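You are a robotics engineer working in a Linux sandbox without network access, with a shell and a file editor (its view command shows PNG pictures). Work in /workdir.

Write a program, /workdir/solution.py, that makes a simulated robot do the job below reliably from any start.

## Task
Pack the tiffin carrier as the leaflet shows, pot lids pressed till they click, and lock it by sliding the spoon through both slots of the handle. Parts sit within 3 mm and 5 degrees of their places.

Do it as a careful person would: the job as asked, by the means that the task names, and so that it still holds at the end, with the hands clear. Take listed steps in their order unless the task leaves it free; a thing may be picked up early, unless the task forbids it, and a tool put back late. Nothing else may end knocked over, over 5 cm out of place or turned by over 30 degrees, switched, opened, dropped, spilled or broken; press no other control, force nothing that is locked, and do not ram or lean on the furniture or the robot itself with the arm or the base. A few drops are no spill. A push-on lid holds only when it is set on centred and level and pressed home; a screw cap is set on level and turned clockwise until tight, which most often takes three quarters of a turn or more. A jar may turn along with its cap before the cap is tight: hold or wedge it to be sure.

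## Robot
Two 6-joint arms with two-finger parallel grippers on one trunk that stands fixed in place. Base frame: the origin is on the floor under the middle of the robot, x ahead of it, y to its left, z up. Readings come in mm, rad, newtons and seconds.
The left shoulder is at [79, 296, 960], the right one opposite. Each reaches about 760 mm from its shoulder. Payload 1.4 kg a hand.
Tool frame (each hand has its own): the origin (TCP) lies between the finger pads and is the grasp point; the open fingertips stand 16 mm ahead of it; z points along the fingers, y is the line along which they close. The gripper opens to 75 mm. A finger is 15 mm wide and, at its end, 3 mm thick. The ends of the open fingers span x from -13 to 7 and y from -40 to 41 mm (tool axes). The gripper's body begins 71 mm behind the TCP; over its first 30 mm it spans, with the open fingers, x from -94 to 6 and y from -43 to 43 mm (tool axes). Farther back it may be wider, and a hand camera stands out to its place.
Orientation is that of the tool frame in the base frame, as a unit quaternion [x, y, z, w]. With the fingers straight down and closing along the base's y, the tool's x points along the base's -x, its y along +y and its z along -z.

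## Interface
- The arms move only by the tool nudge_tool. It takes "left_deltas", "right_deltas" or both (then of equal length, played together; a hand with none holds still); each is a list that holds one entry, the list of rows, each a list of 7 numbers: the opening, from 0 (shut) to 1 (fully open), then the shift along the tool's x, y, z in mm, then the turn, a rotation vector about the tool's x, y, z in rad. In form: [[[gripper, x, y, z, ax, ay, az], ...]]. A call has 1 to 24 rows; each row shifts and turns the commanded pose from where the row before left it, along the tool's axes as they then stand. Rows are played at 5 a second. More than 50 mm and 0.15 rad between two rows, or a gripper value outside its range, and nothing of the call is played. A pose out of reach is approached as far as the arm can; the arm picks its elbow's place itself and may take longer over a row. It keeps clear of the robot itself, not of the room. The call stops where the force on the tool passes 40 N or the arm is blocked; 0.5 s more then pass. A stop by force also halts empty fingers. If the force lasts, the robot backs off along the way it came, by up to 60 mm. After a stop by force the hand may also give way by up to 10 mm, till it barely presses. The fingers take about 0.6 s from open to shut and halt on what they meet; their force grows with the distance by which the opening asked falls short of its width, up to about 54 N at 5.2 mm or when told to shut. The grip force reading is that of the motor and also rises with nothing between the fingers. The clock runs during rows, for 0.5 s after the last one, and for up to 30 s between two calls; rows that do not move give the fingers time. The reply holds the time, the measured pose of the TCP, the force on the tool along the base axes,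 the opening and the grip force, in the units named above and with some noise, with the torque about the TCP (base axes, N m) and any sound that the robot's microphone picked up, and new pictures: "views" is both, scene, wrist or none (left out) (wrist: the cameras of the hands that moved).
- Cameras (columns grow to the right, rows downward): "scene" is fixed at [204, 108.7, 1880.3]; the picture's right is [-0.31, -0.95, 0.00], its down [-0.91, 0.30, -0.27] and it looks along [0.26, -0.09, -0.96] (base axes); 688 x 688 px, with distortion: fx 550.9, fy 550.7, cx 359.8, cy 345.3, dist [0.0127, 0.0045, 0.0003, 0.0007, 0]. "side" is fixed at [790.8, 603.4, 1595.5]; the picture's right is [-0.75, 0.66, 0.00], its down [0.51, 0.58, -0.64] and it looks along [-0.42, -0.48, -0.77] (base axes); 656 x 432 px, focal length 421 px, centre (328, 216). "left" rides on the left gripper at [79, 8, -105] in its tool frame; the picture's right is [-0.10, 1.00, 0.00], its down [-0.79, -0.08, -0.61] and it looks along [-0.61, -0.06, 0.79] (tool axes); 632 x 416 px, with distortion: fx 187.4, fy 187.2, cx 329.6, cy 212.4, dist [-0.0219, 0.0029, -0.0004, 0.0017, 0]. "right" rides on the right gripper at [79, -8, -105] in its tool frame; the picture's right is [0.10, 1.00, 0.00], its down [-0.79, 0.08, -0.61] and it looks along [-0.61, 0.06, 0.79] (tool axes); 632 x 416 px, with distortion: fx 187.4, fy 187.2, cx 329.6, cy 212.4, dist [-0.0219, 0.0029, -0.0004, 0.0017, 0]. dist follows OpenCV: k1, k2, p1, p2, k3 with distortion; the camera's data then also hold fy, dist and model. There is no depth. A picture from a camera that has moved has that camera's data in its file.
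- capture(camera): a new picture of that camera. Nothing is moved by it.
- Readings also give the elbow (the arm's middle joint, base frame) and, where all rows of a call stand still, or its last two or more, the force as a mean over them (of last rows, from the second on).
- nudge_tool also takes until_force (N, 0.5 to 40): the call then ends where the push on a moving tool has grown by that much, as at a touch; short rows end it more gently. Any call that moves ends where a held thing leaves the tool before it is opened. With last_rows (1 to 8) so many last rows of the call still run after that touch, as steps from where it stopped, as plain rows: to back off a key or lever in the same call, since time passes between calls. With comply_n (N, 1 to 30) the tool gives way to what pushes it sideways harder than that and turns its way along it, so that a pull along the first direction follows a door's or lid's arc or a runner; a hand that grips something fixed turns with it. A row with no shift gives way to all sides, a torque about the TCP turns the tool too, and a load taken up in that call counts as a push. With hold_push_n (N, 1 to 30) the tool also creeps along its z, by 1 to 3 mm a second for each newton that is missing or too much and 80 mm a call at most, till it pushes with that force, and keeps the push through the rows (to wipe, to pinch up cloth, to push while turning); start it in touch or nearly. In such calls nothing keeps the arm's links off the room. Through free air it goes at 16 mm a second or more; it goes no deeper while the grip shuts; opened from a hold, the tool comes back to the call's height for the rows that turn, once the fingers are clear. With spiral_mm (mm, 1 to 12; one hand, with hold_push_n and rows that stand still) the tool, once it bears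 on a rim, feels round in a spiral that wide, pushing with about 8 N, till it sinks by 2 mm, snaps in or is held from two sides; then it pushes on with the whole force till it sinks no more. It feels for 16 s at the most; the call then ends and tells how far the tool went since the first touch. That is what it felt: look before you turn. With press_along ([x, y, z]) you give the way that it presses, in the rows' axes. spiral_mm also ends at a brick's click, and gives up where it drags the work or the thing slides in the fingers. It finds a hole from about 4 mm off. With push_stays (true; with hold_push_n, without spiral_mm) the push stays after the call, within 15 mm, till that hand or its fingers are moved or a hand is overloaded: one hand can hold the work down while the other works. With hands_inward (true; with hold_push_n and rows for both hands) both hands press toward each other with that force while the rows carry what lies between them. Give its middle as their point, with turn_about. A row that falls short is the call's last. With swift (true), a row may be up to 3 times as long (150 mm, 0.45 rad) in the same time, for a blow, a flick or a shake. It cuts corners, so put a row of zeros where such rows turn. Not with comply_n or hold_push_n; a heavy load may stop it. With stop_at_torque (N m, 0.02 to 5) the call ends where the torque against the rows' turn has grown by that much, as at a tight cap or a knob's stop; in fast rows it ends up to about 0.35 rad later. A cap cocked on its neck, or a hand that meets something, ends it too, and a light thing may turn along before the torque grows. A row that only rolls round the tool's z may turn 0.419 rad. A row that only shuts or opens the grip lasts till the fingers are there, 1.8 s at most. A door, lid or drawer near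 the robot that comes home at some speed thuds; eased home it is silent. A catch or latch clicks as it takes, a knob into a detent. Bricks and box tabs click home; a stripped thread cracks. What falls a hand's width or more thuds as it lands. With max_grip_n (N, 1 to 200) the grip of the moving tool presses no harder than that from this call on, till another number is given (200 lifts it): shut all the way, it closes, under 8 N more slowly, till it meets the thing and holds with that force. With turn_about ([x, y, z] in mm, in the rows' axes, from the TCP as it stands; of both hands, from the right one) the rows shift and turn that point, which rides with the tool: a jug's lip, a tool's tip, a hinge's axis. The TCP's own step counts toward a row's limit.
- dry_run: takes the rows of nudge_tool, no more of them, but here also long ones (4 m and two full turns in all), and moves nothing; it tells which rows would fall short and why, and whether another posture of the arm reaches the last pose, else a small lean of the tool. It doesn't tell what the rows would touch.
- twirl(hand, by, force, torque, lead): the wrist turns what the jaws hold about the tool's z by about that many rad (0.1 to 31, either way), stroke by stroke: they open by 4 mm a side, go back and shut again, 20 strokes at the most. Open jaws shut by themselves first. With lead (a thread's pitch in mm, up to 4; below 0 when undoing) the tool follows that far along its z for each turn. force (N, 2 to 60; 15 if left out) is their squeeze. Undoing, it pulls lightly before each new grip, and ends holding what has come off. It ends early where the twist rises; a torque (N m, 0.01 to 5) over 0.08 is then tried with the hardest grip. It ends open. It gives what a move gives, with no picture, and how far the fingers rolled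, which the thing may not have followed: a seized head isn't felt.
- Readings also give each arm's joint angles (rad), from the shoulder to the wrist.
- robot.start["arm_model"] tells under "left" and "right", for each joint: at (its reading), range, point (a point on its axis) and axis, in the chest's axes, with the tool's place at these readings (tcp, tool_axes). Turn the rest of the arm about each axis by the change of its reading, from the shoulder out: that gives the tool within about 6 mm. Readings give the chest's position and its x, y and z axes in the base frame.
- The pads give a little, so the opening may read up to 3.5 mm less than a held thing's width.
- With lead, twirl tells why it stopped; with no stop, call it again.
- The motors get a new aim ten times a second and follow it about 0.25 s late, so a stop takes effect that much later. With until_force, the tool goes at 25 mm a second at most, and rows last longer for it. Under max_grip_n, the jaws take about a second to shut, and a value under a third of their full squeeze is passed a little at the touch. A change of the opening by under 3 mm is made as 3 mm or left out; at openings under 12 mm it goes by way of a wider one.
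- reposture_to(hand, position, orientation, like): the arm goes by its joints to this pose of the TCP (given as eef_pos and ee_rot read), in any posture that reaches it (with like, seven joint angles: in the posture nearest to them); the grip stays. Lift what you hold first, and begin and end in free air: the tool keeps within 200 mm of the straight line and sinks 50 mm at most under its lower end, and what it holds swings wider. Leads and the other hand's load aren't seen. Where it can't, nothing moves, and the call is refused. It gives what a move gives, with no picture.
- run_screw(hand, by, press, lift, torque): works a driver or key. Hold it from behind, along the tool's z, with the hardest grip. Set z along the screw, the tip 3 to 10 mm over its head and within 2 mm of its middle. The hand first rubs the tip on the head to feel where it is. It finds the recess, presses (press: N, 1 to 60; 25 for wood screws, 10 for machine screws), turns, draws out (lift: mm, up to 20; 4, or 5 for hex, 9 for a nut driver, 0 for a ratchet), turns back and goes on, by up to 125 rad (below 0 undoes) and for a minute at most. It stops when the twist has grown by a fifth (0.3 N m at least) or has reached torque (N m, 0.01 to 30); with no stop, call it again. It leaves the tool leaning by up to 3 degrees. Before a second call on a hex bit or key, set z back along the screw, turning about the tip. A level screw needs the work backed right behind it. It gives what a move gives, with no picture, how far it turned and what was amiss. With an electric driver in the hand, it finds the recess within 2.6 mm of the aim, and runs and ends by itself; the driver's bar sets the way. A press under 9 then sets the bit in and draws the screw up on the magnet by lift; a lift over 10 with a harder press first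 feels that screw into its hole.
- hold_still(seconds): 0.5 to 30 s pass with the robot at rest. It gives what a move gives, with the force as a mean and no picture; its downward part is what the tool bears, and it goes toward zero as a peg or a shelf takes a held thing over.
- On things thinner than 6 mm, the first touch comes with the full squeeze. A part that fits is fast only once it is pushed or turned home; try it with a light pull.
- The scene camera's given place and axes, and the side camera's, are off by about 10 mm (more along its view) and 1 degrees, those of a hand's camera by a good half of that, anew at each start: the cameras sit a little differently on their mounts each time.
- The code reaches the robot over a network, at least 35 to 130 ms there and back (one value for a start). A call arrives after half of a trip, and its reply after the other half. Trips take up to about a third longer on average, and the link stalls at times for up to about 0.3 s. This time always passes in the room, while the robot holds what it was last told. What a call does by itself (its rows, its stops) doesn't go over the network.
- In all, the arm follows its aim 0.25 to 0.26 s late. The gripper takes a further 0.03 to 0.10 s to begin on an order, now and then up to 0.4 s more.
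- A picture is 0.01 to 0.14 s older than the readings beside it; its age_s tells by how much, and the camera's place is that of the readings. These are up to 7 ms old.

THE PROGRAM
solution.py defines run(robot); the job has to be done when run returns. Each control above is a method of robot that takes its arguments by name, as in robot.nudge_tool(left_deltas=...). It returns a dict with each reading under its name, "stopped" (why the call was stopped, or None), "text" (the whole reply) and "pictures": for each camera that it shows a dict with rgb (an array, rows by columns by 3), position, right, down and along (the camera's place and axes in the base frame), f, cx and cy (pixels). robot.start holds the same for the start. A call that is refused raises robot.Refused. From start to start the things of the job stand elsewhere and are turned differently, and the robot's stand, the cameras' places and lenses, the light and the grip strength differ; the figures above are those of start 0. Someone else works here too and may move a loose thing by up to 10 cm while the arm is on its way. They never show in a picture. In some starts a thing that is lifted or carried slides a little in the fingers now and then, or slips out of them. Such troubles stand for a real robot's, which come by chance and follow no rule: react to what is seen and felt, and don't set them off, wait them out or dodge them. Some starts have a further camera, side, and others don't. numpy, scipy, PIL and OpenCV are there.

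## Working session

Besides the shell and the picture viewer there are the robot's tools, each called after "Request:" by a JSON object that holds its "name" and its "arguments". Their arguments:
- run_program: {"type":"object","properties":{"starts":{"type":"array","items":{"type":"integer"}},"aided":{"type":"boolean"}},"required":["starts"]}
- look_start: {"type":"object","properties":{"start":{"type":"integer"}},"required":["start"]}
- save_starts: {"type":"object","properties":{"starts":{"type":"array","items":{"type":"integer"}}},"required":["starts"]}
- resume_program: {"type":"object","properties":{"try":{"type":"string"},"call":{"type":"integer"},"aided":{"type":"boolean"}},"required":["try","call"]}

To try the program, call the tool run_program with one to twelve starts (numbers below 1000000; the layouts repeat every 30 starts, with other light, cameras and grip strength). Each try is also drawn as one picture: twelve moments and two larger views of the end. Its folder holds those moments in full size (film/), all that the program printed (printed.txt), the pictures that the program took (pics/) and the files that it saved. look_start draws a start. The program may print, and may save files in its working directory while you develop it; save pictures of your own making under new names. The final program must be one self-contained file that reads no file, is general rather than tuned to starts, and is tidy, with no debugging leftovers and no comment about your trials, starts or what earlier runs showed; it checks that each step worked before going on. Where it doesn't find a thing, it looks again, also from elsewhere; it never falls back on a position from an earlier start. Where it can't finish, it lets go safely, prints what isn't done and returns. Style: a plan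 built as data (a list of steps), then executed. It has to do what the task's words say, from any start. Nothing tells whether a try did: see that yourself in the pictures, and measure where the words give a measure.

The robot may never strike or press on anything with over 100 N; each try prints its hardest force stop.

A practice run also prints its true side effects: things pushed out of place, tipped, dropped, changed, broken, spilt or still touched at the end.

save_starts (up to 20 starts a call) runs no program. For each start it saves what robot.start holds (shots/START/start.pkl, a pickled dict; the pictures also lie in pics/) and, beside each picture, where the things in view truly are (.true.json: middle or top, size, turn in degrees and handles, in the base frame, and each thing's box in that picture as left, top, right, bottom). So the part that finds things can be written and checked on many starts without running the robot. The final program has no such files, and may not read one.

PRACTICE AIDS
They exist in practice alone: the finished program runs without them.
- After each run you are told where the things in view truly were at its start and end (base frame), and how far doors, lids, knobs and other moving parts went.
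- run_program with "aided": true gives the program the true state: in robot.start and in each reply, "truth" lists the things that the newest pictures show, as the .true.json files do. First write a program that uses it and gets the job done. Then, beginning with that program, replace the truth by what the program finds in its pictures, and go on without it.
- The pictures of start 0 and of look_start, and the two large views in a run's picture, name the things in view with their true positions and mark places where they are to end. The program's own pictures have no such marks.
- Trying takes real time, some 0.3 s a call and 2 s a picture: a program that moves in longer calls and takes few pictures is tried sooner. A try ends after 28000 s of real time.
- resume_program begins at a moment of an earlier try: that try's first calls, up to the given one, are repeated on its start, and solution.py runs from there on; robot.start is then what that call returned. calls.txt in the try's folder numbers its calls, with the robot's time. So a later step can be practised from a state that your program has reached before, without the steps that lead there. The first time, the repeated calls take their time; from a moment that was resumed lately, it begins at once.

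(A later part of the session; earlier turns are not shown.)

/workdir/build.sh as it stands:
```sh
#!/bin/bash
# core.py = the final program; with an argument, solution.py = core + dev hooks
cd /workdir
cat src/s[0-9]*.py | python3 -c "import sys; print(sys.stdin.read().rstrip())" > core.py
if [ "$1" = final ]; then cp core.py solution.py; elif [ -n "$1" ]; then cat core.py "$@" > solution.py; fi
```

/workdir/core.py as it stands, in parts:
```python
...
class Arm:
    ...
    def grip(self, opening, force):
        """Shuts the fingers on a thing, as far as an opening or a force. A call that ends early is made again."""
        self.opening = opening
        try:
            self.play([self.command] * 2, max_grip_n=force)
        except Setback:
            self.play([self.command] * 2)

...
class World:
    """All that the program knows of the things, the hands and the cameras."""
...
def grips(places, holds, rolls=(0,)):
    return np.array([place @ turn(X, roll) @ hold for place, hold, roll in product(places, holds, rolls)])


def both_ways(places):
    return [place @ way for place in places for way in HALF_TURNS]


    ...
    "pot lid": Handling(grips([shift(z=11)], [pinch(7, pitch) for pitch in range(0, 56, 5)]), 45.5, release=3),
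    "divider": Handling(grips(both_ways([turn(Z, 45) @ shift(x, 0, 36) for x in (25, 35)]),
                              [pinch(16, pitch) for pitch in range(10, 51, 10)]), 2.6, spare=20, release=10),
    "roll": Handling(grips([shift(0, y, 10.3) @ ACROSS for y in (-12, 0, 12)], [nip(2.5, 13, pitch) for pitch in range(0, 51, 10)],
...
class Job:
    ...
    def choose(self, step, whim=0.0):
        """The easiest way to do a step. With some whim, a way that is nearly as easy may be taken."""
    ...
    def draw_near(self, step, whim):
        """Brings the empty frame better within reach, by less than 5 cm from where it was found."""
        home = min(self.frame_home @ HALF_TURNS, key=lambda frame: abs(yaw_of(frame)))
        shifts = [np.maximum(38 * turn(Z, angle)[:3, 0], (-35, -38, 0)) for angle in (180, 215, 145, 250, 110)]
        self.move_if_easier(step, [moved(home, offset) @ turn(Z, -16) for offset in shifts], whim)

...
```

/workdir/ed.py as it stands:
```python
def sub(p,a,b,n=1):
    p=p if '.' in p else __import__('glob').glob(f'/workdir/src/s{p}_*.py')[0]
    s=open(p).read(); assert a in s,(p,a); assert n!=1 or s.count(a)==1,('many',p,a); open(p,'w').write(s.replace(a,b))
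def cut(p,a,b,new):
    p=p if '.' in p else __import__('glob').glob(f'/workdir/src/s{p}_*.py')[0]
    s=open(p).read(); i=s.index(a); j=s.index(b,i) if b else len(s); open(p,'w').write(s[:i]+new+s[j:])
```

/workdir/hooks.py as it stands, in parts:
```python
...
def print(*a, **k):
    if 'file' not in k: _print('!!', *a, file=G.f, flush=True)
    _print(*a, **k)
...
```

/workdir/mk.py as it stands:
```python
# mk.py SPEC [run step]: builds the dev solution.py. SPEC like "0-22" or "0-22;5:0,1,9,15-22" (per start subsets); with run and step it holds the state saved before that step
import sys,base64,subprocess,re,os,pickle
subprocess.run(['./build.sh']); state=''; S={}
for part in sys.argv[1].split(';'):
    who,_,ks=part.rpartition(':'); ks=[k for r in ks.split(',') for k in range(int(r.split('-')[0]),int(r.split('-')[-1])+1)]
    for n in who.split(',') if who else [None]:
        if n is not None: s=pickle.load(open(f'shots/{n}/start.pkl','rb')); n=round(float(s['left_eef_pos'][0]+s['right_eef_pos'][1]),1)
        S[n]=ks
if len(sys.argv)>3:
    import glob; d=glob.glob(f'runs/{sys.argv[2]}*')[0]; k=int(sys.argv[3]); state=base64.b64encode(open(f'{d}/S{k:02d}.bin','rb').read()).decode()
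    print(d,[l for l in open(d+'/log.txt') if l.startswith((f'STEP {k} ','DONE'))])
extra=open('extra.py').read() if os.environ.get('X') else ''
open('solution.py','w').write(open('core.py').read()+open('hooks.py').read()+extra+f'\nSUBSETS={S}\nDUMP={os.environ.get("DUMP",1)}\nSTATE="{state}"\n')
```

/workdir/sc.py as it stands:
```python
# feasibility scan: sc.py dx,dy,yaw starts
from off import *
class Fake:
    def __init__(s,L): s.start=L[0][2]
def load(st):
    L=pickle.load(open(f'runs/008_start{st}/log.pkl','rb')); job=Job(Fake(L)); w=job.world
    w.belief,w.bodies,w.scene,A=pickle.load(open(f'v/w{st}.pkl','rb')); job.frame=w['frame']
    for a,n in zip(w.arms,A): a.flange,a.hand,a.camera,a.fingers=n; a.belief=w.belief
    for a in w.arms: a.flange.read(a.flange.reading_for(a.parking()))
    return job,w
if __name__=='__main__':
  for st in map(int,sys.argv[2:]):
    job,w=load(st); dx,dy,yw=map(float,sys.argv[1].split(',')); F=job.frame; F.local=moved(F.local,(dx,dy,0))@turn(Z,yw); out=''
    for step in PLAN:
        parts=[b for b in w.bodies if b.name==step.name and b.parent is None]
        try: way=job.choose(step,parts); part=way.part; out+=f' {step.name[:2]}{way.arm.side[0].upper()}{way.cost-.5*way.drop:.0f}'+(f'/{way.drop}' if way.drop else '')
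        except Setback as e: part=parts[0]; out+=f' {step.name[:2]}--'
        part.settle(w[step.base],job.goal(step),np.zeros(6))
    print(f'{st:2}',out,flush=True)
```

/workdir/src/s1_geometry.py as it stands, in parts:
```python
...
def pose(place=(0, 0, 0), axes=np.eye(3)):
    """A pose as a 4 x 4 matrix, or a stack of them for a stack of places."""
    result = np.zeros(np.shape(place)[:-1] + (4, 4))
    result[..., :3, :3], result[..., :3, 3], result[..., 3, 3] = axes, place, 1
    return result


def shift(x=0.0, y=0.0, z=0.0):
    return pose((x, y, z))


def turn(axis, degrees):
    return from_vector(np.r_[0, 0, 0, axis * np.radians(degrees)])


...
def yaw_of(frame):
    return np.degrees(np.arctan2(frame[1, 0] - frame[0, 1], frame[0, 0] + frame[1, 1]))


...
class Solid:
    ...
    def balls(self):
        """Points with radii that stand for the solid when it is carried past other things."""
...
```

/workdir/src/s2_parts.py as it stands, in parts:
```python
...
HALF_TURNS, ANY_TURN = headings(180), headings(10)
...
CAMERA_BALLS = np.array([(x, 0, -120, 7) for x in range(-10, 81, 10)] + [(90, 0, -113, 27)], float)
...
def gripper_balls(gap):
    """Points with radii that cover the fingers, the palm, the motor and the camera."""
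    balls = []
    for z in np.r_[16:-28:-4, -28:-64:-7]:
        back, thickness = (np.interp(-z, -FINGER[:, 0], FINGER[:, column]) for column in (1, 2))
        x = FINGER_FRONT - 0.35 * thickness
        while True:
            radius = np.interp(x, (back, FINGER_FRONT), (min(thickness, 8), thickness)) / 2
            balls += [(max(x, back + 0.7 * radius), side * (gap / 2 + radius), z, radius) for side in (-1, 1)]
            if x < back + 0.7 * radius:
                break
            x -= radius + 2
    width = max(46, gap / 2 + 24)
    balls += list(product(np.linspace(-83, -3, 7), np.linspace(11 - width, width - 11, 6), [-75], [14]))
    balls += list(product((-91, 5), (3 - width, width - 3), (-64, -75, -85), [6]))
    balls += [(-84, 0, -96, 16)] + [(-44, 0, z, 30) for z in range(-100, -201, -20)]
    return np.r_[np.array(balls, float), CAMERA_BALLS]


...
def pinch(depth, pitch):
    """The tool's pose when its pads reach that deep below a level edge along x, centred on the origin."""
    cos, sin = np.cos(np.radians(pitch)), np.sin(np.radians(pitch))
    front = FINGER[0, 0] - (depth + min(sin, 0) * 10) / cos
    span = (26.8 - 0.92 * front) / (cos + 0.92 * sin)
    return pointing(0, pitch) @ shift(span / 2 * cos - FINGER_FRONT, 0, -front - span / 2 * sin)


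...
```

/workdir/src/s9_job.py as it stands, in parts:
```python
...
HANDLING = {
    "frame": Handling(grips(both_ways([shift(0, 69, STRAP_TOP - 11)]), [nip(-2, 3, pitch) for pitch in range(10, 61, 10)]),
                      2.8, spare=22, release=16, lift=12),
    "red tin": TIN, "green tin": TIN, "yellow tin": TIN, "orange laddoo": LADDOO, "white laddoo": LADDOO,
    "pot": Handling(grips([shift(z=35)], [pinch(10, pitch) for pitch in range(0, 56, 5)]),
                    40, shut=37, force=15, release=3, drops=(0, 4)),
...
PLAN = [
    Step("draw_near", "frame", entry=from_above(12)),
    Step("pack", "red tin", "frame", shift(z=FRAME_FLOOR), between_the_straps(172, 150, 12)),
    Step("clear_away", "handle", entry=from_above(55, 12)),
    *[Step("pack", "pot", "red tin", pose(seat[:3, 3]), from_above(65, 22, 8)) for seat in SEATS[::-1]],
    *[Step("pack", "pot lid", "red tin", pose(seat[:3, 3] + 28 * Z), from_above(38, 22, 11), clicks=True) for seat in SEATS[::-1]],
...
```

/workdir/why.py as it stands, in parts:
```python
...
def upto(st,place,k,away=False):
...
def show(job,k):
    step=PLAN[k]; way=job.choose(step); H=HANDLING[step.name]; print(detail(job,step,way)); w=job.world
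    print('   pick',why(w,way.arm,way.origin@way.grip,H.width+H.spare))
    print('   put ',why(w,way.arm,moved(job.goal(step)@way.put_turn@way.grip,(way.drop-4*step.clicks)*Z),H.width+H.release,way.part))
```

```bash
cd /workdir; export OMP_NUM_THREADS=1; cat > e.py <<'EOF'
from ed import *
sub('2','''    """Points with radii that cover the fingers, the palm, the motor and the camera."""''','''    """Points with radii that cover the fingers, the palm, the motor and the camera, with a margin far from the tips."""''')
sub('2','''    return np.r_[np.array(balls, float), CAMERA_BALLS]''','''    balls = np.r_[np.array(balls, float), CAMERA_BALLS]
    balls[:, 3] += np.interp(-balls[:, 2], (30, 60), (0, 2.5))
    return balls''')
sub('9','np.maximum(38 * turn(Z, angle)[:3, 0], (-35, -38, 0))','np.maximum(41 * turn(Z, angle)[:3, 0], (-35, -41, 0))')
EOF
python3 e.py; ./build.sh; (V=1 python3 sc3.py 3 > v/a3.txt 2>&1 &) ; V=1 python3 sc3.py 13 > v/a4.txt 2>&1; sleep 20; cat v/a3.txt v/a4.txt
```

```text
START 3 [606 59]
 REHEARSE [606.4 59.0 759.2 0.2 -0.1 1.1] 381.5 cpu 5
 REHEARSE [571.4 59.0 759.2 0.2 -0.0 -14.9] 80.0 cpu 9
 REHEARSE [572.8 35.5 759.2 0.2 -0.0 -14.9] 23.5 cpu 14
 REHEARSE [572.8 82.5 759.2 0.2 -0.0 -14.9] 31.4 cpu 16
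 REHEARSE [592.4 20.5 759.2 0.2 -0.0 -14.9] 28.4 cpu 21
 REHEARSE [592.4 97.6 759.2 0.2 -0.0 -14.9] 47.9 cpu 23
   frame l c4 d0 h1 p40 r0 r19 c11 > h-15 p40 r0 r24 c25.0 [25] [18]
   red tin l c6 d0 h41 p50 r0 r58 c8 > h25 p50 r0 r37 c6.9 [5, 25] [12]
 REHEARSE [482.5 57.2 759.1 0.0 0.0 0.8] 178.9 cpu 28
 REHEARSE [487.1 402.0 759.0 0.0 0.0 0.0] 23.5 cpu 33
   handle l c2 d0 h-89 p-0 r30 r58 c6 > h-90 p0 r30 r19 c25.0 [17, 25] [22, 25, 14]
   pot l c11 d0 h-50 p35 r-0 r41 c6 > h-85 p35 r0 r14 c0.9 [14] [23, 6]
   pot r c10 d0 h-50 p40 r0 r40 c6 > h45 p40 r0 r28 c0.9 [25] [25, 8]
   pot l c3 d0 h-50 p40 r0 r25 c6 > h-15 p40 r0 r26 c11.4 [25, 25] [25, 12]
   pot lid l c14 d0 h-40 p35 r-0 r18 c6 > h-85 p35 r0 r13 c0.3 [16, 25, 25] [24, 25, 3]
   pot lid r c13 d0 h-0 p35 r-0 r67 c6 > h55 p35 r0 r15 c0.3 [25, 25] [15, 3]
   pot lid r c7 d0 h70 p40 r-0 r37 c6 > h-5 p40 r0 r10 c4.3 [10, 10] [19, 4]
   carrier l c5 d0 h-51 p20 r19 r36 c3 > h-0 p30 r0 r41 c25.0 [25] [24]
   green t l c2 d0 h-59 p40 r0 r19 c9 > h-75 p40 r0 r40 c16.4 [19] [25, 23]
   divider r c28 d0 h46 p50 r0 r39 c10 > h30 p50 r0 r31 c-1.4 [25] [25, 25, 10, 4]
   orange  r c18 d24 h10 p40 r-10 r72 c6 > h55 p40 r-10 r19 c2.8 [7, 25, 25] [12, 25, 14]
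   orange  r c23 d24 h0 p45 r-10 r46 c6 > h-15 p45 r-10 r12 c1.8 [17, 25, 25] [25, 17, 7]
   white l r c22 d24 h-30 p45 r-0 r55 c6 > h-5 p45 r0 r13 c2.4 [8, 18] [11, 25, 7]
   white l r c18 d24 h-10 p35 r5 r27 c6 > h-15 p35 r5 r16 c3.3 [11, 17, 25] [25, 12]
   yellow  l c2 d0 h-39 p40 r0 r36 c9 > h-55 p40 r0 r36 c19.0 [25, 25] [20]
   roll r c22 d12 h-89 p40 r-20 r23 c-1 > h75 p40 r-20 r20 c3.6 [25] [25, 20]
   roll r c11 d8 h-89 p40 r-10 r25 c5 > h75 p40 r-10 r18 c4.2 [16, 20] [25, 25]
   roll r c17 d16 h-89 p40 r-0 r25 c6 > h75 p40 r-0 r15 c2.5 [18, 14] [25, 13]
   carrier l c6 d0 h-10 p40 r0 r62 c3 > h-25 p40 r0 r24 c25.0 [25] [25, 15, 8]
   handle l c2 d0 h90 p0 r-45 r47 c6 > h75 p0 r-45 r20 c25.0 [8] [25, 19]
   spoon r c3 d0 h91 p35 r-0 r45 c7 > h75 p35 r-0 r18 c17.4 [25, 25] [10]
START 13 [582 -93]
 REHEARSE [582.1 -92.5 759.1 -0.1 -0.0 -0.1] 215.2 cpu 6
 REHEARSE [547.1 -92.5 759.1 -0.1 -0.0 -16.1] 17.4 cpu 14
 REHEARSE [548.5 -116.0 759.1 -0.1 -0.0 -16.1] 29.3 cpu 16
 REHEARSE [548.5 -69.0 759.1 -0.1 -0.0 -16.1] 15.3 cpu 24
 REHEARSE [568.0 -131.1 759.1 -0.1 -0.0 -16.1] 31.6 cpu 26
 REHEARSE [568.0 -54.0 759.1 -0.1 -0.0 -16.1] 43.4 cpu 26
   frame r c2 d0 h-0 p40 r-0 r33 c11 > h-16 p40 r-0 r42 c25.0 [25] [19]
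   red tin l c9 d0 h31 p50 r0 r46 c7 > h14 p50 r-0 r34 c4.6 [25] [14]
 REHEARSE [457.5 -93.8 759.2 -0.0 0.0 0.6] 88.7 cpu 34
 REHEARSE [463.4 250.6 758.9 0.0 0.0 0.0] 15.3 cpu 42
   handle l c2 d0 h-89 p10 r45 r41 c6 > h-90 p10 r45 r38 c25.0 [14, 25] [25, 25, 14]
   pot r c11 d0 h-10 p10 r-0 r54 c6 > h64 p10 r-0 r12 c1.5 [25] [20, 25, 3]
   pot r c9 d0 h40 p35 r-0 r53 c6 > h54 p35 r-0 r41 c0.9 [1, 8, 25] [16, 6]
   pot r c3 d0 h-70 p35 r0 r46 c6 > h-6 p35 r-0 r30 c7.1 [6, 25] [25, 6]
   pot lid r c8 d0 h0 p10 r0 r51 c6 > h64 p10 r-0 r11 c1.7 [8, 15, 25] [25, 25, 3]
   pot lid r c13 d0 h20 p35 r-0 r54 c6 > h54 p35 r-0 r41 c0.3 [2, 10, 25] [9, 3]
   pot lid r c4 d0 h-40 p30 r0 r58 c6 > h-6 p30 r-0 r21 c4.3 [9, 22, 19] [12, 25, 6]
   carrier l c6 d0 h-53 p26 r17 r30 c3 > h-0 p40 r0 r40 c14.4 [9] [20]
   green t l c7 d0 h-70 p50 r0 r29 c8 > h-86 p50 r0 r32 c23.4 [25, 25] [25, 20]
   divider r c26 d0 h46 p50 r-0 r40 c10 > h29 p50 r-0 r57 c-1.4 [25] [4, 17, 4]
   orange  r c17 d24 h-10 p40 r-5 r70 c6 > h64 p40 r-5 r36 c3.1 [6, 25, 21] [25, 14, 9]
   orange  r c20 d20 h10 p40 r-10 r38 c6 > h-26 p40 r-10 r26 c0.9 [12, 17, 25] [25, 25, 7]
   white l r c17 d24 h-20 p35 r-0 r48 c6 > h-16 p35 r-0 r18 c4.2 [10, 15, 25] [14, 16]
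   white l r c16 d20 h-20 p35 r-0 r16 c6 > h-16 p35 r-0 r40 c2.9 [8, 10] [25, 12]
   yellow  r c1 d0 h81 p30 r-0 r55 c9 > h64 p30 r-0 r33 c25.0 [19, 25] [11]
   roll r c9 d8 h-89 p40 r-10 r35 c5 > h74 p40 r-10 r26 c4.2 [14, 25] [25, 20]
   roll r c8 d8 h-90 p30 r-10 r45 c5 > h74 p30 r-10 r29 c4.4 [17, 13] [25, 25]
   roll r c10 d8 h-89 p40 r10 r41 c5 > h74 p40 r10 r21 c4.2 [17, 25, 25] [15, 19]
   carrier l c8 d0 h-20 p45 r0 r55 c3 > h-36 p45 r-0 r15 c21.2 [25] [14, 22, 8]
   handle l c2 d0 h-90 p0 r60 r28 c6 > h-106 p0 r60 r33 c25.0 [23, 25] [25, 19]
   spoon r c2 d0 h90 p30 r-0 r35 c7 > h74 p30 r-0 r23 c15.0 [25] [15]
```

```bash
cd /workdir; export OMP_NUM_THREADS=1; cat > t1.py <<'EOF'
from why import *
square=lambda f: min(f.pose@HALF_TURNS,key=lambda T:abs(yaw_of(T)))
import why as W; W.square=square
job,w=upto(3,(-33.6,-23.5,-16),11,True)
show(job,11); H=HANDLING['divider']
for xs,ps,d in ((25,35,42),range(10,51,10),16),((25,35,42),range(10,61,5),16),((15,25,35,42),range(0,61,5),14),((25,30,35),range(10,61,5),16),((35,),range(10,61,5),16),((35,),(55,),16),((40,),(50,),16):
    H.grips=grips(both_ways([turn(Z, 45) @ shift(x, 0, 36) for x in xs]),[pinch(d, pitch) for pitch in ps]); print(xs,ps,d); show(job,11); print(job.choose(PLAN[11]).grip[:3,3])
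EOF
python3 t1.py
```

```text
divider r c28 d0 h46 p50 r0 r39 c10 > h30 p50 r0 r31 c-1.4
   pick table 9.8 [90 0 -113 30] | divider 10.0 [-1 13 16 1] | orange laddoo 23.5 [90 0 -113 30]
   put  frame -1.4 [-91 43 -64 8] | green tin 14.0 [-2 8 16 1] | red tin 26.0 [6 8 16 1]
(25, 35, 42) range(10, 51, 10) 16
divider r c28 d0 h46 p50 r0 r39 c10 > h30 p50 r0 r31 c-1.4
   pick table 9.8 [90 0 -113 30] | divider 10.0 [-1 13 16 1] | orange laddoo 23.5 [90 0 -113 30]
   put  frame -1.4 [-91 43 -64 8] | green tin 14.0 [-2 8 16 1] | red tin 26.0 [6 8 16 1]
[23.6 23.6 35.6]
(25, 35, 42) range(10, 61, 5) 16
divider r c18 d0 h46 p45 r0 r35 c7 > h30 p45 r0 r27 c-0.5
   pick divider 6.9 [4 16 -16 5] | table 19.3 [6 -13 16 1] | orange laddoo 29.4 [90 0 -113 30]
   put  frame -0.5 [-91 43 -64 8] | green tin 19.3 [6 8 16 1] | pot lid 30.3 [6 -8 16 1]
[15.9 15.9 36.3]
(15, 25, 35, 42) range(0, 61, 5) 14
divider r c21 d0 h46 p45 r0 r35 c8 > h30 p45 r0 r27 c-0.9
   pick divider 7.7 [4 15 -12 4] | table 21.3 [6 -13 16 1] | orange laddoo 30.5 [90 0 -113 30]
   put  frame -0.9 [5 -43 -85 8] | green tin 21.3 [6 8 16 1] | pot lid 32.3 [6 -8 16 1]
[15.2 15.2 38.3]
(25, 30, 35) range(10, 61, 5) 16
divider r c16 d0 h46 p50 r0 r41 c9 > h30 p50 r0 r34 c0.6
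   pick divider 8.6 [3 17 -20 5] | table 9.8 [90 0 -113 30] | orange laddoo 23.8 [90 0 -113 30]
   put  frame 0.6 [5 -43 -85 8] | green tin 16.0 [5 -43 -64 8] | red tin 29.8 [3 -8 16 1]
[20.  20.  35.6]
(35,) range(10, 61, 5) 16
divider r c28 d0 h46 p50 r0 r39 c10 > h30 p50 r0 r31 c-1.4
   pick table 9.8 [90 0 -113 30] | divider 10.0 [-1 13 16 1] | orange laddoo 23.5 [90 0 -113 30]
   put  frame -1.4 [-91 43 -64 8] | green tin 14.0 [-2 8 16 1] | red tin 26.0 [6 8 16 1]
[23.6 23.6 35.6]
(35,) (55,) 16
divider r c48 d0 h46 p55 r0 r45 c-5 > h30 p55 r0 r40 c2.1
   pick table -3.5 [90 0 -113 30] | divider 9.3 [2 -18 -28 7] | orange laddoo 20.6 [90 0 -113 30]
   put  frame 2.1 [5 -43 -85 8] | green tin 12.1 [-2 -8 16 1] | red tin 20.0 [90 0 -113 30]
[24.4 24.4 34.9]
(40,) (50,) 16
divider r c82 d0 h46 p50 r0 r47 c10 > h30 p50 r0 r68 c-11.8
   pick table 9.8 [90 0 -113 30] | divider 10.0 [0 14 0 3] | roll 13.9 [90 0 -113 30]
   put  frame -11.8 [-70 -35 -75 16] | green tin -7.2 [2 13 -28 7] | pot lid 30.4 [6 8 16 1]
[29.5 29.5 35.6]
```

```bash
cd /workdir; export OMP_NUM_THREADS=1; cat > e.py <<'EOF'
from ed import *
sub('9','''for x in (25, 35)]),
                              [pinch(16, pitch) for pitch in range(10, 51, 10)])''','''for x in range(24, 36, 2)]),
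                              [pinch(16, pitch) for pitch in (20, 30, 40, 45, 50)])''')
EOF
python3 e.py; ./build.sh; sed -i 's/^for xs.*/for xs in ():/' t1.py; python3 t1.py; grep -h "^END" runs/02[678]*/log.txt; free -m
```

```text
divider r c15 d0 h46 p50 r0 r40 c10 > h30 p50 r0 r33 c0.8
   pick divider 9.8 [3 -17 -24 6] | table 9.8 [90 0 -113 30] | orange laddoo 23.6 [90 0 -113 30]
   put  frame 0.8 [-91 43 -64 8] | green tin 16.6 [5 -43 -64 8] | red tin 28.2 [6 8 16 1]
END 604 3240 145 {'nud': [469, 2305.299999999999], 'cap': [135, 300.00000000000006]} 970.3 1798304258.1609905
END 0 12 12 {} None 1798301027.97957
END 772 4006 168 {'nud': [621, 3034.200000000002], 'cap': [151, 319.0]} 1190.8 1798305024.4844398
END 356 2308 149 {'nud': [284, 1525.3000000000004], 'cap': [72, 171.79999999999998]} 651.6 1798303325.8287323
END 663 3217 152 {'nud': [521, 2274.999999999998], 'cap': [142, 806.2000000000004]} 1047.8 1798304324.8081396
END 611 3085 167 {'nud': [469, 2066.3], 'cap': [142, 313.5]} 1027.2 1798304256.567163
END 581 2885 147 {'nud': [459, 1945.9999999999989], 'cap': [122, 254.09999999999997]} 875.2 1798304054.535147
END 541 2893 142 {'nud': [429, 2001.1999999999998], 'cap': [112, 255.89999999999995]} 908.4 1798303998.8669436
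END 562 3146 189 {'nud': [429, 2099.5999999999995], 'cap': [133, 680.0999999999996]} 937.9 1798310850.029827
END 609 3374 208 {'nud': [466, 2351.0], 'cap': [143, 341.20000000000005]} 1044.3 1798311077.864225
END 502 2984 213 {'nud': [369, 1975.1], 'cap': [133, 321.1000000000002]} 885.3 1798310688.1801283
END 558 3191 195 {'nud': [420, 2289.3000000000015], 'cap': [138, 352.00000000000017]} 976.6 1798310894.7783563
               total        used        free      shared  buff/cache   available
Mem:            3984         398        3257          13         562        3586
Swap:              0           0           0
```

```bash
cd /workdir; cat >> hooks.py <<'EOF'
_loc = World.locate
def _locked(w, s, p):
    import fcntl
    try: f = open('/tmp/loc%d' % (os.getpid() % 3), 'w'); fcntl.flock(f, fcntl.LOCK_EX)
    except OSError: f = None
    try: return _loc(w, s, p)
    finally: f and f.close()
World.locate = _locked
EOF
cp -r src src_old6; python3 mk.py "0-22"; python3 -c "import solution"; du -sh runs; df -h /workdir | tail -1
```

```text
6.1G	runs
/dev/vda        252G  7.8G   74G  10% /
```

Request:
{"name": "run_program", "arguments": {"starts": [60,61,63,73,78,82,89,55,68,65], "aided": true}}

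```text
start 60: the program ran to its end; ended at 740 s after 433 calls; force stops 0; side effects: tc frame was pushed out of place; mango pickle was pushed out of place; picture: runs/029_start60/film.png
truly, at the start (base frame, mm): red tin middle [420.0, 445.0, 787.0], turned -90.0 degrees; chutney pot middle [370.0, -65.0, 776.0], turned 0.0 degrees; chutney pot middle [370.0, -135.0, 776.0], turned -90.0 degrees; chutney pot middle [370.0, -205.0, 776.0], turned -90.0 degrees; pitha roll middle [343.0, -290.0, 769.0], turned -90.0 degrees; cross divider middle [550.0, -90.0, 777.0], turned 0.0 degrees; orange laddoo middle [520.0, -217.0, 777.0], turned 0.0 degrees; white coconut laddoo middle [520.0, -287.0, 777.0], turned 0.0 degrees; green tin middle [580.0, 445.0, 787.0], turned -90.0 degrees; orange laddoo middle [590.0, -217.0, 777.0], turned 0.0 degrees; pitha roll middle [395.0, -290.0, 769.0], turned -90.0 degrees; pitha roll middle [447.0, -290.0, 769.0], turned -90.0 degrees; white coconut laddoo middle [590.0, -287.0, 777.0], turned 0.0 degrees; carrier lid middle [553.0, 308.0, 791.0], turned 0.0 degrees; carrier handle middle [410.0, 100.0, 798.0], turned -90.0 degrees; locking spoon middle [325.0, 78.0, 775.0], turned -90.0 degrees
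truly, at the end (base frame, mm): red tin middle [789.0, 292.0, 791.0], turned -174.0 degrees; chutney pot middle [757.0, 306.0, 784.0], turned -54.0 degrees; chutney pot middle [792.0, 259.0, 784.0], turned -115.0 degrees; chutney pot middle [816.0, 312.0, 784.0], turned -164.0 degrees; pitha roll middle [343.0, -290.0, 769.0], turned -90.0 degrees; cross divider middle [530.0, -23.0, 777.0], turned 15.0 degrees; orange laddoo middle [519.0, -218.0, 777.0], turned 1.0 degrees; white coconut laddoo middle [520.0, -287.0, 777.0], turned 0.0 degrees; green tin middle [789.0, 292.0, 842.0], turned -174.0 degrees; orange laddoo middle [590.0, -217.0, 777.0], turned 0.0 degrees; pitha roll middle [395.0, -290.0, 769.0], turned -90.0 degrees; pitha roll middle [447.0, -290.0, 769.0], turned -90.0 degrees; white coconut laddoo middle [590.0, -287.0, 777.0], turned 0.0 degrees; carrier lid middle [566.0, 344.0, 771.0], turned 144.0 degrees; carrier handle middle [421.0, 446.0, 798.0], turned -89.0 degrees; locking spoon middle [325.0, 78.0, 775.0], turned -90.0 degrees
pot lid: the pot lid is not where it was
divider: something is in the way of the right hand
divider: the frame has been moved
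divider: the frame is not where it was
divider: the left arm was stopped: stopped in row 5 (left hand): the held thing left the tool; the commanded pose is now the measured one
FAILED 11 divider
orange laddoo: the frame is not where it was
orange laddoo: the orange laddoo is out of reach
orange laddoo: the orange laddoo is out of reach
orange laddoo: the orange laddoo is out of reach
FAILED 12 orange laddoo
orange laddoo: the orange laddoo is out of reach
orange laddoo: the orange laddoo is out of reach
orange laddoo: the orange laddoo is out of reach
orange laddoo: the orange laddoo is out of reach
FAILED 13 orange laddoo
DONE call 433

start 61: the program ran to its end; ended at 1018 s after 772 calls; force stops 0; side effects: tc frame was pushed out of place; tc ball0 is still touched; picture: runs/029_start61/film.png
truly, at the start (base frame, mm): red tin middle [470.0, 295.0, 787.0], turned -90.0 degrees; chutney pot middle [420.0, -215.0, 776.0], turned 0.0 degrees; chutney pot middle [420.0, -285.0, 776.0], turned -90.0 degrees; chutney pot middle [420.0, -355.0, 776.0], turned -90.0 degrees; pitha roll middle [393.0, -440.0, 769.0], turned -90.0 degrees; cross divider middle [600.0, -240.0, 777.0], turned 0.0 degrees; orange laddoo middle [570.0, -367.0, 777.0], turned 0.0 degrees; white coconut laddoo middle [570.0, -437.0, 777.0], turned 0.0 degrees; green tin middle [630.0, 295.0, 787.0], turned -90.0 degrees; orange laddoo middle [640.0, -367.0, 777.0], turned 0.0 degrees; pitha roll middle [445.0, -440.0, 769.0], turned -90.0 degrees; pitha roll middle [497.0, -440.0, 769.0], turned -90.0 degrees; white coconut laddoo middle [640.0, -437.0, 777.0], turned 0.0 degrees; carrier lid middle [600.0, 136.0, 771.0], turned -1.0 degrees; carrier handle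 middle [460.0, -50.0, 798.0], turned -90.0 degrees; locking spoon middle [375.0, -72.0, 775.0], turned -90.0 degrees
truly, at the end (base frame, mm): red tin middle [533.0, -57.0, 791.0], turned -101.0 degrees; chutney pot middle [419.0, -216.0, 776.0], turned 1.0 degrees; chutney pot middle [567.0, -63.0, 784.0], turned -166.0 degrees; chutney pot middle [523.0, -26.0, 784.0], turned -91.0 degrees; pitha roll middle [393.0, -440.0, 769.0], turned -90.0 degrees; cross divider middle [535.0, -57.0, 836.0], turned -12.0 degrees; orange laddoo middle [569.0, -366.0, 828.0], turned -1.0 degrees; white coconut laddoo middle [570.0, -437.0, 777.0], turned 0.0 degrees; green tin middle [534.0, -57.0, 842.0], turned -101.0 degrees; orange laddoo middle [640.0, -367.0, 777.0], turned 0.0 degrees; pitha roll middle [445.0, -440.0, 769.0], turned -90.0 degrees; pitha roll middle [497.0, -440.0, 769.0], turned -90.0 degrees; white coconut laddoo middle [640.0, -437.0, 777.0], turned 0.0 degrees; carrier lid middle [600.0, 136.0, 771.0], turned -1.0 degrees; carrier handle middle [470.0, 295.0, 798.0], turned -90.0 degrees; locking spoon middle [375.0, -72.0, 775.0], turned -90.0 degrees
pot: the left arm finds no clear way
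pot: the left arm finds no clear way
pot: the left arm finds no clear way
pot: the left arm was stopped: left hand out of reach, approached as far as the arm can
FAILED 3 pot
pot lid: the pot lid does not go in
pot lid: the pot lid does not go in
pot lid: the pot lid does not go in
pot lid: the pot lid does not go in
FAILED 6 pot lid
<run_path>.Abort: too many calls

start 63: the program ran to its end; ended at 846 s after 600 calls; force stops 0; side effects: none; picture: runs/029_start63/film.png
truly, at the start (base frame, mm): red tin middle [470.0, 395.0, 787.0], turned -90.0 degrees; chutney pot middle [420.0, -115.0, 776.0], turned 0.0 degrees; chutney pot middle [420.0, -185.0, 776.0], turned -90.0 degrees; chutney pot middle [420.0, -255.0, 776.0], turned -90.0 degrees; pitha roll middle [393.0, -340.0, 769.0], turned -90.0 degrees; cross divider middle [600.0, -140.0, 777.0], turned 0.0 degrees; orange laddoo middle [570.0, -267.0, 777.0], turned 0.0 degrees; white coconut laddoo middle [570.0, -337.0, 777.0], turned 0.0 degrees; green tin middle [630.0, 398.0, 787.0], turned -90.0 degrees; orange laddoo middle [640.0, -267.0, 777.0], turned 0.0 degrees; pitha roll middle [445.0, -340.0, 769.0], turned -90.0 degrees; pitha roll middle [497.0, -340.0, 769.0], turned -90.0 degrees; white coconut laddoo middle [640.0, -337.0, 777.0], turned 0.0 degrees; carrier lid middle [593.0, 262.0, 791.0], turned -11.0 degrees; carrier handle middle [460.0, 50.0, 798.0], turned -90.0 degrees; locking spoon middle [375.0, 28.0, 775.0], turned -90.0 degrees
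truly, at the end (base frame, mm): red tin middle [551.0, 32.0, 791.0], turned -101.0 degrees; chutney pot middle [529.0, 6.0, 784.0], turned -10.0 degrees; chutney pot middle [583.0, 25.0, 784.0], turned -53.0 degrees; chutney pot middle [540.0, 63.0, 784.0], turned -102.0 degrees; pitha roll middle [581.0, 24.0, 878.0], turned 78.0 degrees; cross divider middle [552.0, 31.0, 836.0], turned -12.0 degrees; orange laddoo middle [558.0, 67.0, 836.0], turned 48.0 degrees; white coconut laddoo middle [589.0, 11.0, 837.0], turned 26.0 degrees; green tin middle [551.0, 32.0, 842.0], turned -102.0 degrees; orange laddoo middle [543.0, -4.0, 835.0], turned -12.0 degrees; pitha roll middle [548.0, 30.0, 878.0], turned 79.0 degrees; pitha roll middle [520.0, 37.0, 878.0], turned -101.0 degrees; white coconut laddoo middle [516.0, 39.0, 835.0], turned 9.0 degrees; carrier lid middle [547.0, 30.0, 925.0], turned 7.0 degrees; carrier handle middle [549.0, 32.0, 968.0], turned -102.0 degrees; locking spoon middle [548.0, 15.0, 938.0], turned -102.0 degrees
handle: the left arm was stopped: stopped in row 4 (left hand): the held thing left the tool; the commanded pose is now the measured one
DONE call 600

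start 73: the program ran to its end; ended at 875 s after 597 calls; force stops 0; side effects: none; picture: runs/029_start73/film.png
truly, at the start (base frame, mm): red tin middle [470.0, 245.0, 787.0], turned -90.0 degrees; chutney pot middle [420.0, -265.0, 776.0], turned 0.0 degrees; chutney pot middle [420.0, -335.0, 776.0], turned -90.0 degrees; chutney pot middle [420.0, -405.0, 776.0], turned -90.0 degrees; pitha roll middle [393.0, -490.0, 769.0], turned -90.0 degrees; cross divider middle [600.0, -290.0, 777.0], turned 0.0 degrees; orange laddoo middle [570.0, -417.0, 777.0], turned 0.0 degrees; white coconut laddoo middle [570.0, -487.0, 777.0], turned 0.0 degrees; green tin middle [631.0, 247.0, 787.0], turned -90.0 degrees; orange laddoo middle [640.0, -417.0, 777.0], turned 0.0 degrees; pitha roll middle [445.0, -490.0, 769.0], turned -90.0 degrees; pitha roll middle [497.0, -490.0, 769.0], turned -90.0 degrees; white coconut laddoo middle [640.0, -487.0, 777.0], turned 0.0 degrees; carrier lid middle [599.0, 111.0, 791.0], turned 0.0 degrees; carrier handle middle [460.0, -100.0, 798.0], turned -90.0 degrees; locking spoon middle [375.0, -122.0, 775.0], turned -90.0 degrees
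truly, at the end (base frame, mm): red tin middle [549.0, -76.0, 791.0], turned -106.0 degrees; chutney pot middle [542.0, -44.0, 784.0], turned 12.0 degrees; chutney pot middle [525.0, -100.0, 784.0], turned -38.0 degrees; chutney pot middle [581.0, -85.0, 784.0], turned -157.0 degrees; pitha roll middle [550.0, -74.0, 878.0], turned 73.0 degrees; cross divider middle [551.0, -75.0, 836.0], turned -16.0 degrees; orange laddoo middle [560.0, -41.0, 837.0], turned 53.0 degrees; white coconut laddoo middle [583.0, -85.0, 836.0], turned 13.0 degrees; green tin middle [550.0, -75.0, 842.0], turned -106.0 degrees; orange laddoo middle [540.0, -109.0, 835.0], turned -27.0 degrees; pitha roll middle [584.0, -84.0, 878.0], turned 72.0 degrees; pitha roll middle [517.0, -65.0, 878.0], turned 73.0 degrees; white coconut laddoo middle [517.0, -66.0, 836.0], turned 3.0 degrees; carrier lid middle [549.0, -76.0, 926.0], turned 23.0 degrees; carrier handle middle [549.0, -75.0, 968.0], turned -105.0 degrees; locking spoon middle [544.0, -94.0, 938.0], turned -106.0 degrees
carrier lid: the fingers missed the carrier lid
green tin: the green tin is not where it was
DONE call 597

start 78: the program ran to its end; ended at 852 s after 558 calls; force stops 0; side effects: none; picture: runs/029_start78/film.png
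truly, at the start (base frame, mm): red tin middle [370.0, 295.0, 787.0], turned -90.0 degrees; chutney pot middle [320.0, -215.0, 776.0], turned 0.0 degrees; chutney pot middle [320.0, -285.0, 776.0], turned -90.0 degrees; chutney pot middle [320.0, -355.0, 776.0], turned -90.0 degrees; pitha roll middle [293.0, -440.0, 769.0], turned -90.0 degrees; cross divider middle [500.0, -240.0, 777.0], turned 0.0 degrees; orange laddoo middle [470.0, -367.0, 777.0], turned 0.0 degrees; white coconut laddoo middle [470.0, -437.0, 777.0], turned 0.0 degrees; green tin middle [531.0, 298.0, 787.0], turned -90.0 degrees; orange laddoo middle [540.0, -367.0, 777.0], turned 0.0 degrees; pitha roll middle [345.0, -440.0, 769.0], turned -90.0 degrees; pitha roll middle [397.0, -440.0, 769.0], turned -90.0 degrees; white coconut laddoo middle [540.0, -437.0, 777.0], turned 0.0 degrees; carrier lid middle [504.0, 161.0, 791.0], turned -4.0 degrees; carrier handle middle [360.0, -50.0, 798.0], turned -90.0 degrees; locking spoon middle [275.0, -72.0, 775.0], turned -90.0 degrees
truly, at the end (base frame, mm): red tin middle [448.0, -33.0, 791.0], turned -114.0 degrees; chutney pot middle [421.0, -54.0, 784.0], turned -23.0 degrees; chutney pot middle [479.0, -47.0, 784.0], turned -43.0 degrees; chutney pot middle [445.0, 0.0, 784.0], turned 39.0 degrees; pitha roll middle [478.0, -46.0, 878.0], turned 66.0 degrees; cross divider middle [450.0, -35.0, 836.0], turned 67.0 degrees; orange laddoo middle [463.0, -3.0, 835.0], turned 53.0 degrees; white coconut laddoo middle [480.0, -48.0, 836.0], turned 8.0 degrees; green tin middle [449.0, -34.0, 842.0], turned -113.0 degrees; orange laddoo middle [435.0, -66.0, 837.0], turned 6.0 degrees; pitha roll middle [418.0, -21.0, 878.0], turned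 67.0 degrees; pitha roll middle [449.0, -35.0, 878.0], turned 66.0 degrees; white coconut laddoo middle [417.0, -21.0, 836.0], turned -13.0 degrees; carrier lid middle [449.0, -33.0, 926.0], turned -36.0 degrees; carrier handle middle [448.0, -35.0, 968.0], turned -113.0 degrees; locking spoon middle [441.0, -50.0, 938.0], turned -114.0 degrees
carrier lid: the fingers missed the carrier lid
orange laddoo: the right arm was stopped: stopped in row 4 (right hand): the held thing left the tool; the commanded pose is now the measured one
DONE call 558

start 82: the program ran to its end; ended at 948 s after 606 calls; force stops 0; side effects: none; picture: runs/029_start82/film.png
truly, at the start (base frame, mm): red tin middle [370.0, 395.0, 787.0], turned -90.0 degrees; chutney pot middle [320.0, -115.0, 776.0], turned 0.0 degrees; chutney pot middle [320.0, -185.0, 776.0], turned -90.0 degrees; chutney pot middle [320.0, -255.0, 776.0], turned -90.0 degrees; pitha roll middle [293.0, -340.0, 769.0], turned -90.0 degrees; cross divider middle [500.0, -140.0, 777.0], turned 0.0 degrees; orange laddoo middle [470.0, -267.0, 777.0], turned 0.0 degrees; white coconut laddoo middle [470.0, -337.0, 777.0], turned 0.0 degrees; green tin middle [530.0, 395.0, 787.0], turned -90.0 degrees; orange laddoo middle [540.0, -267.0, 777.0], turned 0.0 degrees; pitha roll middle [345.0, -340.0, 769.0], turned -90.0 degrees; pitha roll middle [397.0, -340.0, 769.0], turned -90.0 degrees; white coconut laddoo middle [540.0, -337.0, 777.0], turned 0.0 degrees; carrier lid middle [506.0, 228.0, 771.0], turned -3.0 degrees; carrier handle middle [360.0, 50.0, 798.0], turned -90.0 degrees; locking spoon middle [275.0, 28.0, 775.0], turned -90.0 degrees
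truly, at the end (base frame, mm): red tin middle [482.0, 50.0, 791.0], turned -91.0 degrees; chutney pot middle [464.0, 22.0, 784.0], turned -122.0 degrees; chutney pot middle [467.0, 80.0, 784.0], turned -100.0 degrees; chutney pot middle [515.0, 50.0, 784.0], turned -161.0 degrees; pitha roll middle [480.0, 51.0, 877.0], turned 88.0 degrees; cross divider middle [482.0, 48.0, 835.0], turned -1.0 degrees; orange laddoo middle [481.0, 14.0, 835.0], turned 49.0 degrees; white coconut laddoo middle [447.0, 51.0, 835.0], turned -1.0 degrees; green tin middle [482.0, 50.0, 841.0], turned -91.0 degrees; orange laddoo middle [491.0, 92.0, 836.0], turned 42.0 degrees; pitha roll middle [515.0, 51.0, 877.0], turned 89.0 degrees; pitha roll middle [449.0, 51.0, 877.0], turned 89.0 degrees; white coconut laddoo middle [517.0, 50.0, 835.0], turned 19.0 degrees; carrier lid middle [481.0, 51.0, 924.0], turned 36.0 degrees; carrier handle middle [484.0, 52.0, 968.0], turned -92.0 degrees; locking spoon middle [482.0, 36.0, 938.0], turned -93.0 degrees
spoon: the spoon is not where it was
spoon: the frame is not where it was
DONE call 606

start 89: the program ran to its end; ended at 752 s after 564 calls; force stops 0; side effects: none; picture: runs/029_start89/film.png
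truly, at the start (base frame, mm): red tin middle [470.0, 345.0, 787.0], turned -90.0 degrees; chutney pot middle [420.0, -165.0, 776.0], turned 0.0 degrees; chutney pot middle [420.0, -235.0, 776.0], turned -90.0 degrees; chutney pot middle [420.0, -305.0, 776.0], turned -90.0 degrees; pitha roll middle [393.0, -390.0, 769.0], turned -90.0 degrees; cross divider middle [600.0, -190.0, 777.0], turned 0.0 degrees; orange laddoo middle [570.0, -317.0, 777.0], turned 0.0 degrees; white coconut laddoo middle [570.0, -387.0, 777.0], turned 0.0 degrees; green tin middle [630.0, 345.0, 787.0], turned -90.0 degrees; orange laddoo middle [640.0, -317.0, 777.0], turned 0.0 degrees; pitha roll middle [445.0, -390.0, 769.0], turned -90.0 degrees; pitha roll middle [497.0, -390.0, 769.0], turned -90.0 degrees; white coconut laddoo middle [640.0, -387.0, 777.0], turned 0.0 degrees; carrier lid middle [611.0, 190.0, 771.0], turned -6.0 degrees; carrier handle middle [460.0, 0.0, 798.0], turned -90.0 degrees; locking spoon middle [375.0, -22.0, 775.0], turned -90.0 degrees
truly, at the end (base frame, mm): red tin middle [546.0, 2.0, 791.0], turned -106.0 degrees; chutney pot middle [522.0, -20.0, 784.0], turned -26.0 degrees; chutney pot middle [578.0, -7.0, 784.0], turned -177.0 degrees; chutney pot middle [538.0, 35.0, 784.0], turned -96.0 degrees; pitha roll middle [580.0, -7.0, 878.0], turned 74.0 degrees; cross divider middle [548.0, 2.0, 836.0], turned -15.0 degrees; orange laddoo middle [556.0, 36.0, 835.0], turned 83.0 degrees; white coconut laddoo middle [582.0, -8.0, 836.0], turned 14.0 degrees; green tin middle [547.0, 1.0, 842.0], turned -106.0 degrees; orange laddoo middle [537.0, -33.0, 836.0], turned -15.0 degrees; pitha roll middle [548.0, 3.0, 878.0], turned 74.0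 degrees; pitha roll middle [515.0, 12.0, 878.0], turned 75.0 degrees; white coconut laddoo middle [513.0, 11.0, 835.0], turned -5.0 degrees; carrier lid middle [547.0, 3.0, 925.0], turned -31.0 degrees; carrier handle middle [543.0, 4.0, 969.0], turned -106.0 degrees; locking spoon middle [542.0, -11.0, 939.0], turned -107.0 degrees
DONE call 564

start 55: the program ran to its end; ended at 866 s after 662 calls; force stops 0; side effects: none; picture: runs/029_start55/film.png
truly, at the start (base frame, mm): red tin middle [470.0, 295.0, 787.0], turned -90.0 degrees; chutney pot middle [420.0, -215.0, 776.0], turned 0.0 degrees; chutney pot middle [420.0, -285.0, 776.0], turned -90.0 degrees; chutney pot middle [420.0, -355.0, 776.0], turned -90.0 degrees; pitha roll middle [393.0, -440.0, 769.0], turned -90.0 degrees; cross divider middle [600.0, -240.0, 777.0], turned 0.0 degrees; orange laddoo middle [570.0, -367.0, 777.0], turned 0.0 degrees; white coconut laddoo middle [570.0, -437.0, 777.0], turned 0.0 degrees; green tin middle [631.0, 299.0, 787.0], turned -90.0 degrees; orange laddoo middle [640.0, -367.0, 777.0], turned 0.0 degrees; pitha roll middle [445.0, -440.0, 769.0], turned -90.0 degrees; pitha roll middle [497.0, -440.0, 769.0], turned -90.0 degrees; white coconut laddoo middle [640.0, -437.0, 777.0], turned 0.0 degrees; carrier lid middle [594.0, 153.0, 771.0], turned -6.0 degrees; carrier handle middle [460.0, -50.0, 798.0], turned -90.0 degrees; locking spoon middle [375.0, -72.0, 775.0], turned -90.0 degrees
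truly, at the end (base frame, mm): red tin middle [546.0, -47.0, 791.0], turned -105.0 degrees; chutney pot middle [523.0, -72.0, 784.0], turned -27.0 degrees; chutney pot middle [537.0, -15.0, 784.0], turned -108.0 degrees; chutney pot middle [578.0, -55.0, 784.0], turned -24.0 degrees; pitha roll middle [579.0, -54.0, 878.0], turned 74.0 degrees; cross divider middle [547.0, -45.0, 836.0], turned -16.0 degrees; orange laddoo middle [556.0, -14.0, 836.0], turned 46.0 degrees; white coconut laddoo middle [580.0, -57.0, 836.0], turned -6.0 degrees; green tin middle [547.0, -47.0, 842.0], turned -106.0 degrees; orange laddoo middle [536.0, -80.0, 835.0], turned -26.0 degrees; pitha roll middle [547.0, -45.0, 878.0], turned 75.0 degrees; pitha roll middle [516.0, -38.0, 878.0], turned 74.0 degrees; white coconut laddoo middle [513.0, -35.0, 835.0], turned -5.0 degrees; carrier lid middle [547.0, -47.0, 926.0], turned -42.0 degrees; carrier handle middle [547.0, -47.0, 968.0], turned -105.0 degrees; locking spoon middle [542.0, -65.0, 938.0], turned -105.0 degrees
pot: the fingers came down on the pot
pot lid: the pot lid does not go in
DONE call 662

start 68: the program ran to its end; ended at 804 s after 583 calls; force stops 0; side effects: none; picture: runs/029_start68/film.png
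truly, at the start (base frame, mm): red tin middle [420.0, 395.0, 787.0], turned -90.0 degrees; chutney pot middle [370.0, -115.0, 776.0], turned 0.0 degrees; chutney pot middle [370.0, -185.0, 776.0], turned -90.0 degrees; chutney pot middle [370.0, -255.0, 776.0], turned -90.0 degrees; pitha roll middle [343.0, -340.0, 769.0], turned -90.0 degrees; cross divider middle [550.0, -140.0, 777.0], turned 0.0 degrees; orange laddoo middle [520.0, -267.0, 777.0], turned 0.0 degrees; white coconut laddoo middle [520.0, -337.0, 777.0], turned 0.0 degrees; green tin middle [580.0, 395.0, 787.0], turned -90.0 degrees; orange laddoo middle [590.0, -267.0, 777.0], turned 0.0 degrees; pitha roll middle [395.0, -340.0, 769.0], turned -90.0 degrees; pitha roll middle [447.0, -340.0, 769.0], turned -90.0 degrees; white coconut laddoo middle [590.0, -337.0, 777.0], turned 0.0 degrees; carrier lid middle [563.0, 236.0, 771.0], turned 3.0 degrees; carrier handle middle [410.0, 50.0, 798.0], turned -90.0 degrees; locking spoon middle [325.0, 28.0, 775.0], turned -90.0 degrees
truly, at the end (base frame, mm): red tin middle [511.0, 5.0, 791.0], turned -63.0 degrees; chutney pot middle [510.0, -28.0, 784.0], turned 35.0 degrees; chutney pot middle [541.0, 20.0, 784.0], turned -3.0 degrees; chutney pot middle [484.0, 23.0, 784.0], turned -65.0 degrees; pitha roll middle [541.0, 18.0, 878.0], turned 118.0 degrees; cross divider middle [513.0, 5.0, 836.0], turned 27.0 degrees; orange laddoo middle [496.0, 36.0, 835.0], turned 86.0 degrees; white coconut laddoo middle [542.0, 20.0, 836.0], turned -26.0 degrees; green tin middle [512.0, 4.0, 842.0], turned -63.0 degrees; orange laddoo middle [525.0, -27.0, 837.0], turned -3.0 degrees; pitha roll middle [483.0, -9.0, 878.0], turned -63.0 degrees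; pitha roll middle [510.0, 3.0, 878.0], turned -63.0 degrees; white coconut laddoo middle [481.0, -12.0, 836.0], turned 24.0 degrees; carrier lid middle [512.0, 4.0, 926.0], turned -10.0 degrees; carrier handle middle [514.0, 5.0, 968.0], turned -62.0 degrees; locking spoon middle [325.0, 28.0, 775.0], turned -90.0 degrees
white laddoo: the frame is not where it was
white laddoo: the frame is not where it was
yellow tin: the carrier lid has been moved
spoon: the spoon is out of reach
spoon: the spoon is out of reach
spoon: the spoon is out of reach
spoon: the spoon is out of reach
FAILED 22 spoon
DONE call 583

start 65: the program ran to its end; ended at 809 s after 563 calls; force stops 0; side effects: none; picture: runs/029_start65/film.png
truly, at the start (base frame, mm): red tin middle [420.0, 295.0, 787.0], turned -90.0 degrees; chutney pot middle [370.0, -215.0, 776.0], turned 0.0 degrees; chutney pot middle [370.0, -285.0, 776.0], turned -90.0 degrees; chutney pot middle [370.0, -355.0, 776.0], turned -90.0 degrees; pitha roll middle [343.0, -440.0, 769.0], turned -90.0 degrees; cross divider middle [550.0, -240.0, 777.0], turned 0.0 degrees; orange laddoo middle [520.0, -367.0, 777.0], turned 0.0 degrees; white coconut laddoo middle [520.0, -437.0, 777.0], turned 0.0 degrees; green tin middle [580.0, 295.0, 787.0], turned -90.0 degrees; orange laddoo middle [590.0, -367.0, 777.0], turned 0.0 degrees; pitha roll middle [395.0, -440.0, 769.0], turned -90.0 degrees; pitha roll middle [447.0, -440.0, 769.0], turned -90.0 degrees; white coconut laddoo middle [590.0, -437.0, 777.0], turned 0.0 degrees; carrier lid middle [556.0, 127.0, 771.0], turned 3.0 degrees; carrier handle middle [410.0, -50.0, 798.0], turned -90.0 degrees; locking spoon middle [325.0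, -72.0, 775.0], turned -90.0 degrees
truly, at the end (base frame, mm): red tin middle [504.0, -39.0, 791.0], turned -101.0 degrees; chutney pot middle [481.0, -64.0, 784.0], turned 16.0 degrees; chutney pot middle [493.0, -7.0, 784.0], turned 28.0 degrees; chutney pot middle [536.0, -45.0, 784.0], turned -152.0 degrees; pitha roll middle [472.0, -35.0, 878.0], turned 78.0 degrees; cross divider middle [506.0, -40.0, 836.0], turned -12.0 degrees; orange laddoo middle [511.0, -6.0, 835.0], turned 48.0 degrees; white coconut laddoo middle [537.0, -46.0, 836.0], turned 1.0 degrees; green tin middle [504.0, -40.0, 842.0], turned -102.0 degrees; orange laddoo middle [495.0, -73.0, 836.0], turned 6.0 degrees; pitha roll middle [505.0, -41.0, 878.0], turned 78.0 degrees; pitha roll middle [536.0, -47.0, 878.0], turned 81.0 degrees; white coconut laddoo middle [468.0, -32.0, 835.0], turned -16.0 degrees; carrier lid middle [503.0, -39.0, 925.0], turned -20.0 degrees; carrier handle middle [504.0, -41.0, 968.0], turned -102.0 degrees; locking spoon middle [500.0, -57.0, 938.0], turned -102.0 degrees
yellow tin: the yellow tin is not where it was
DONE call 563
```

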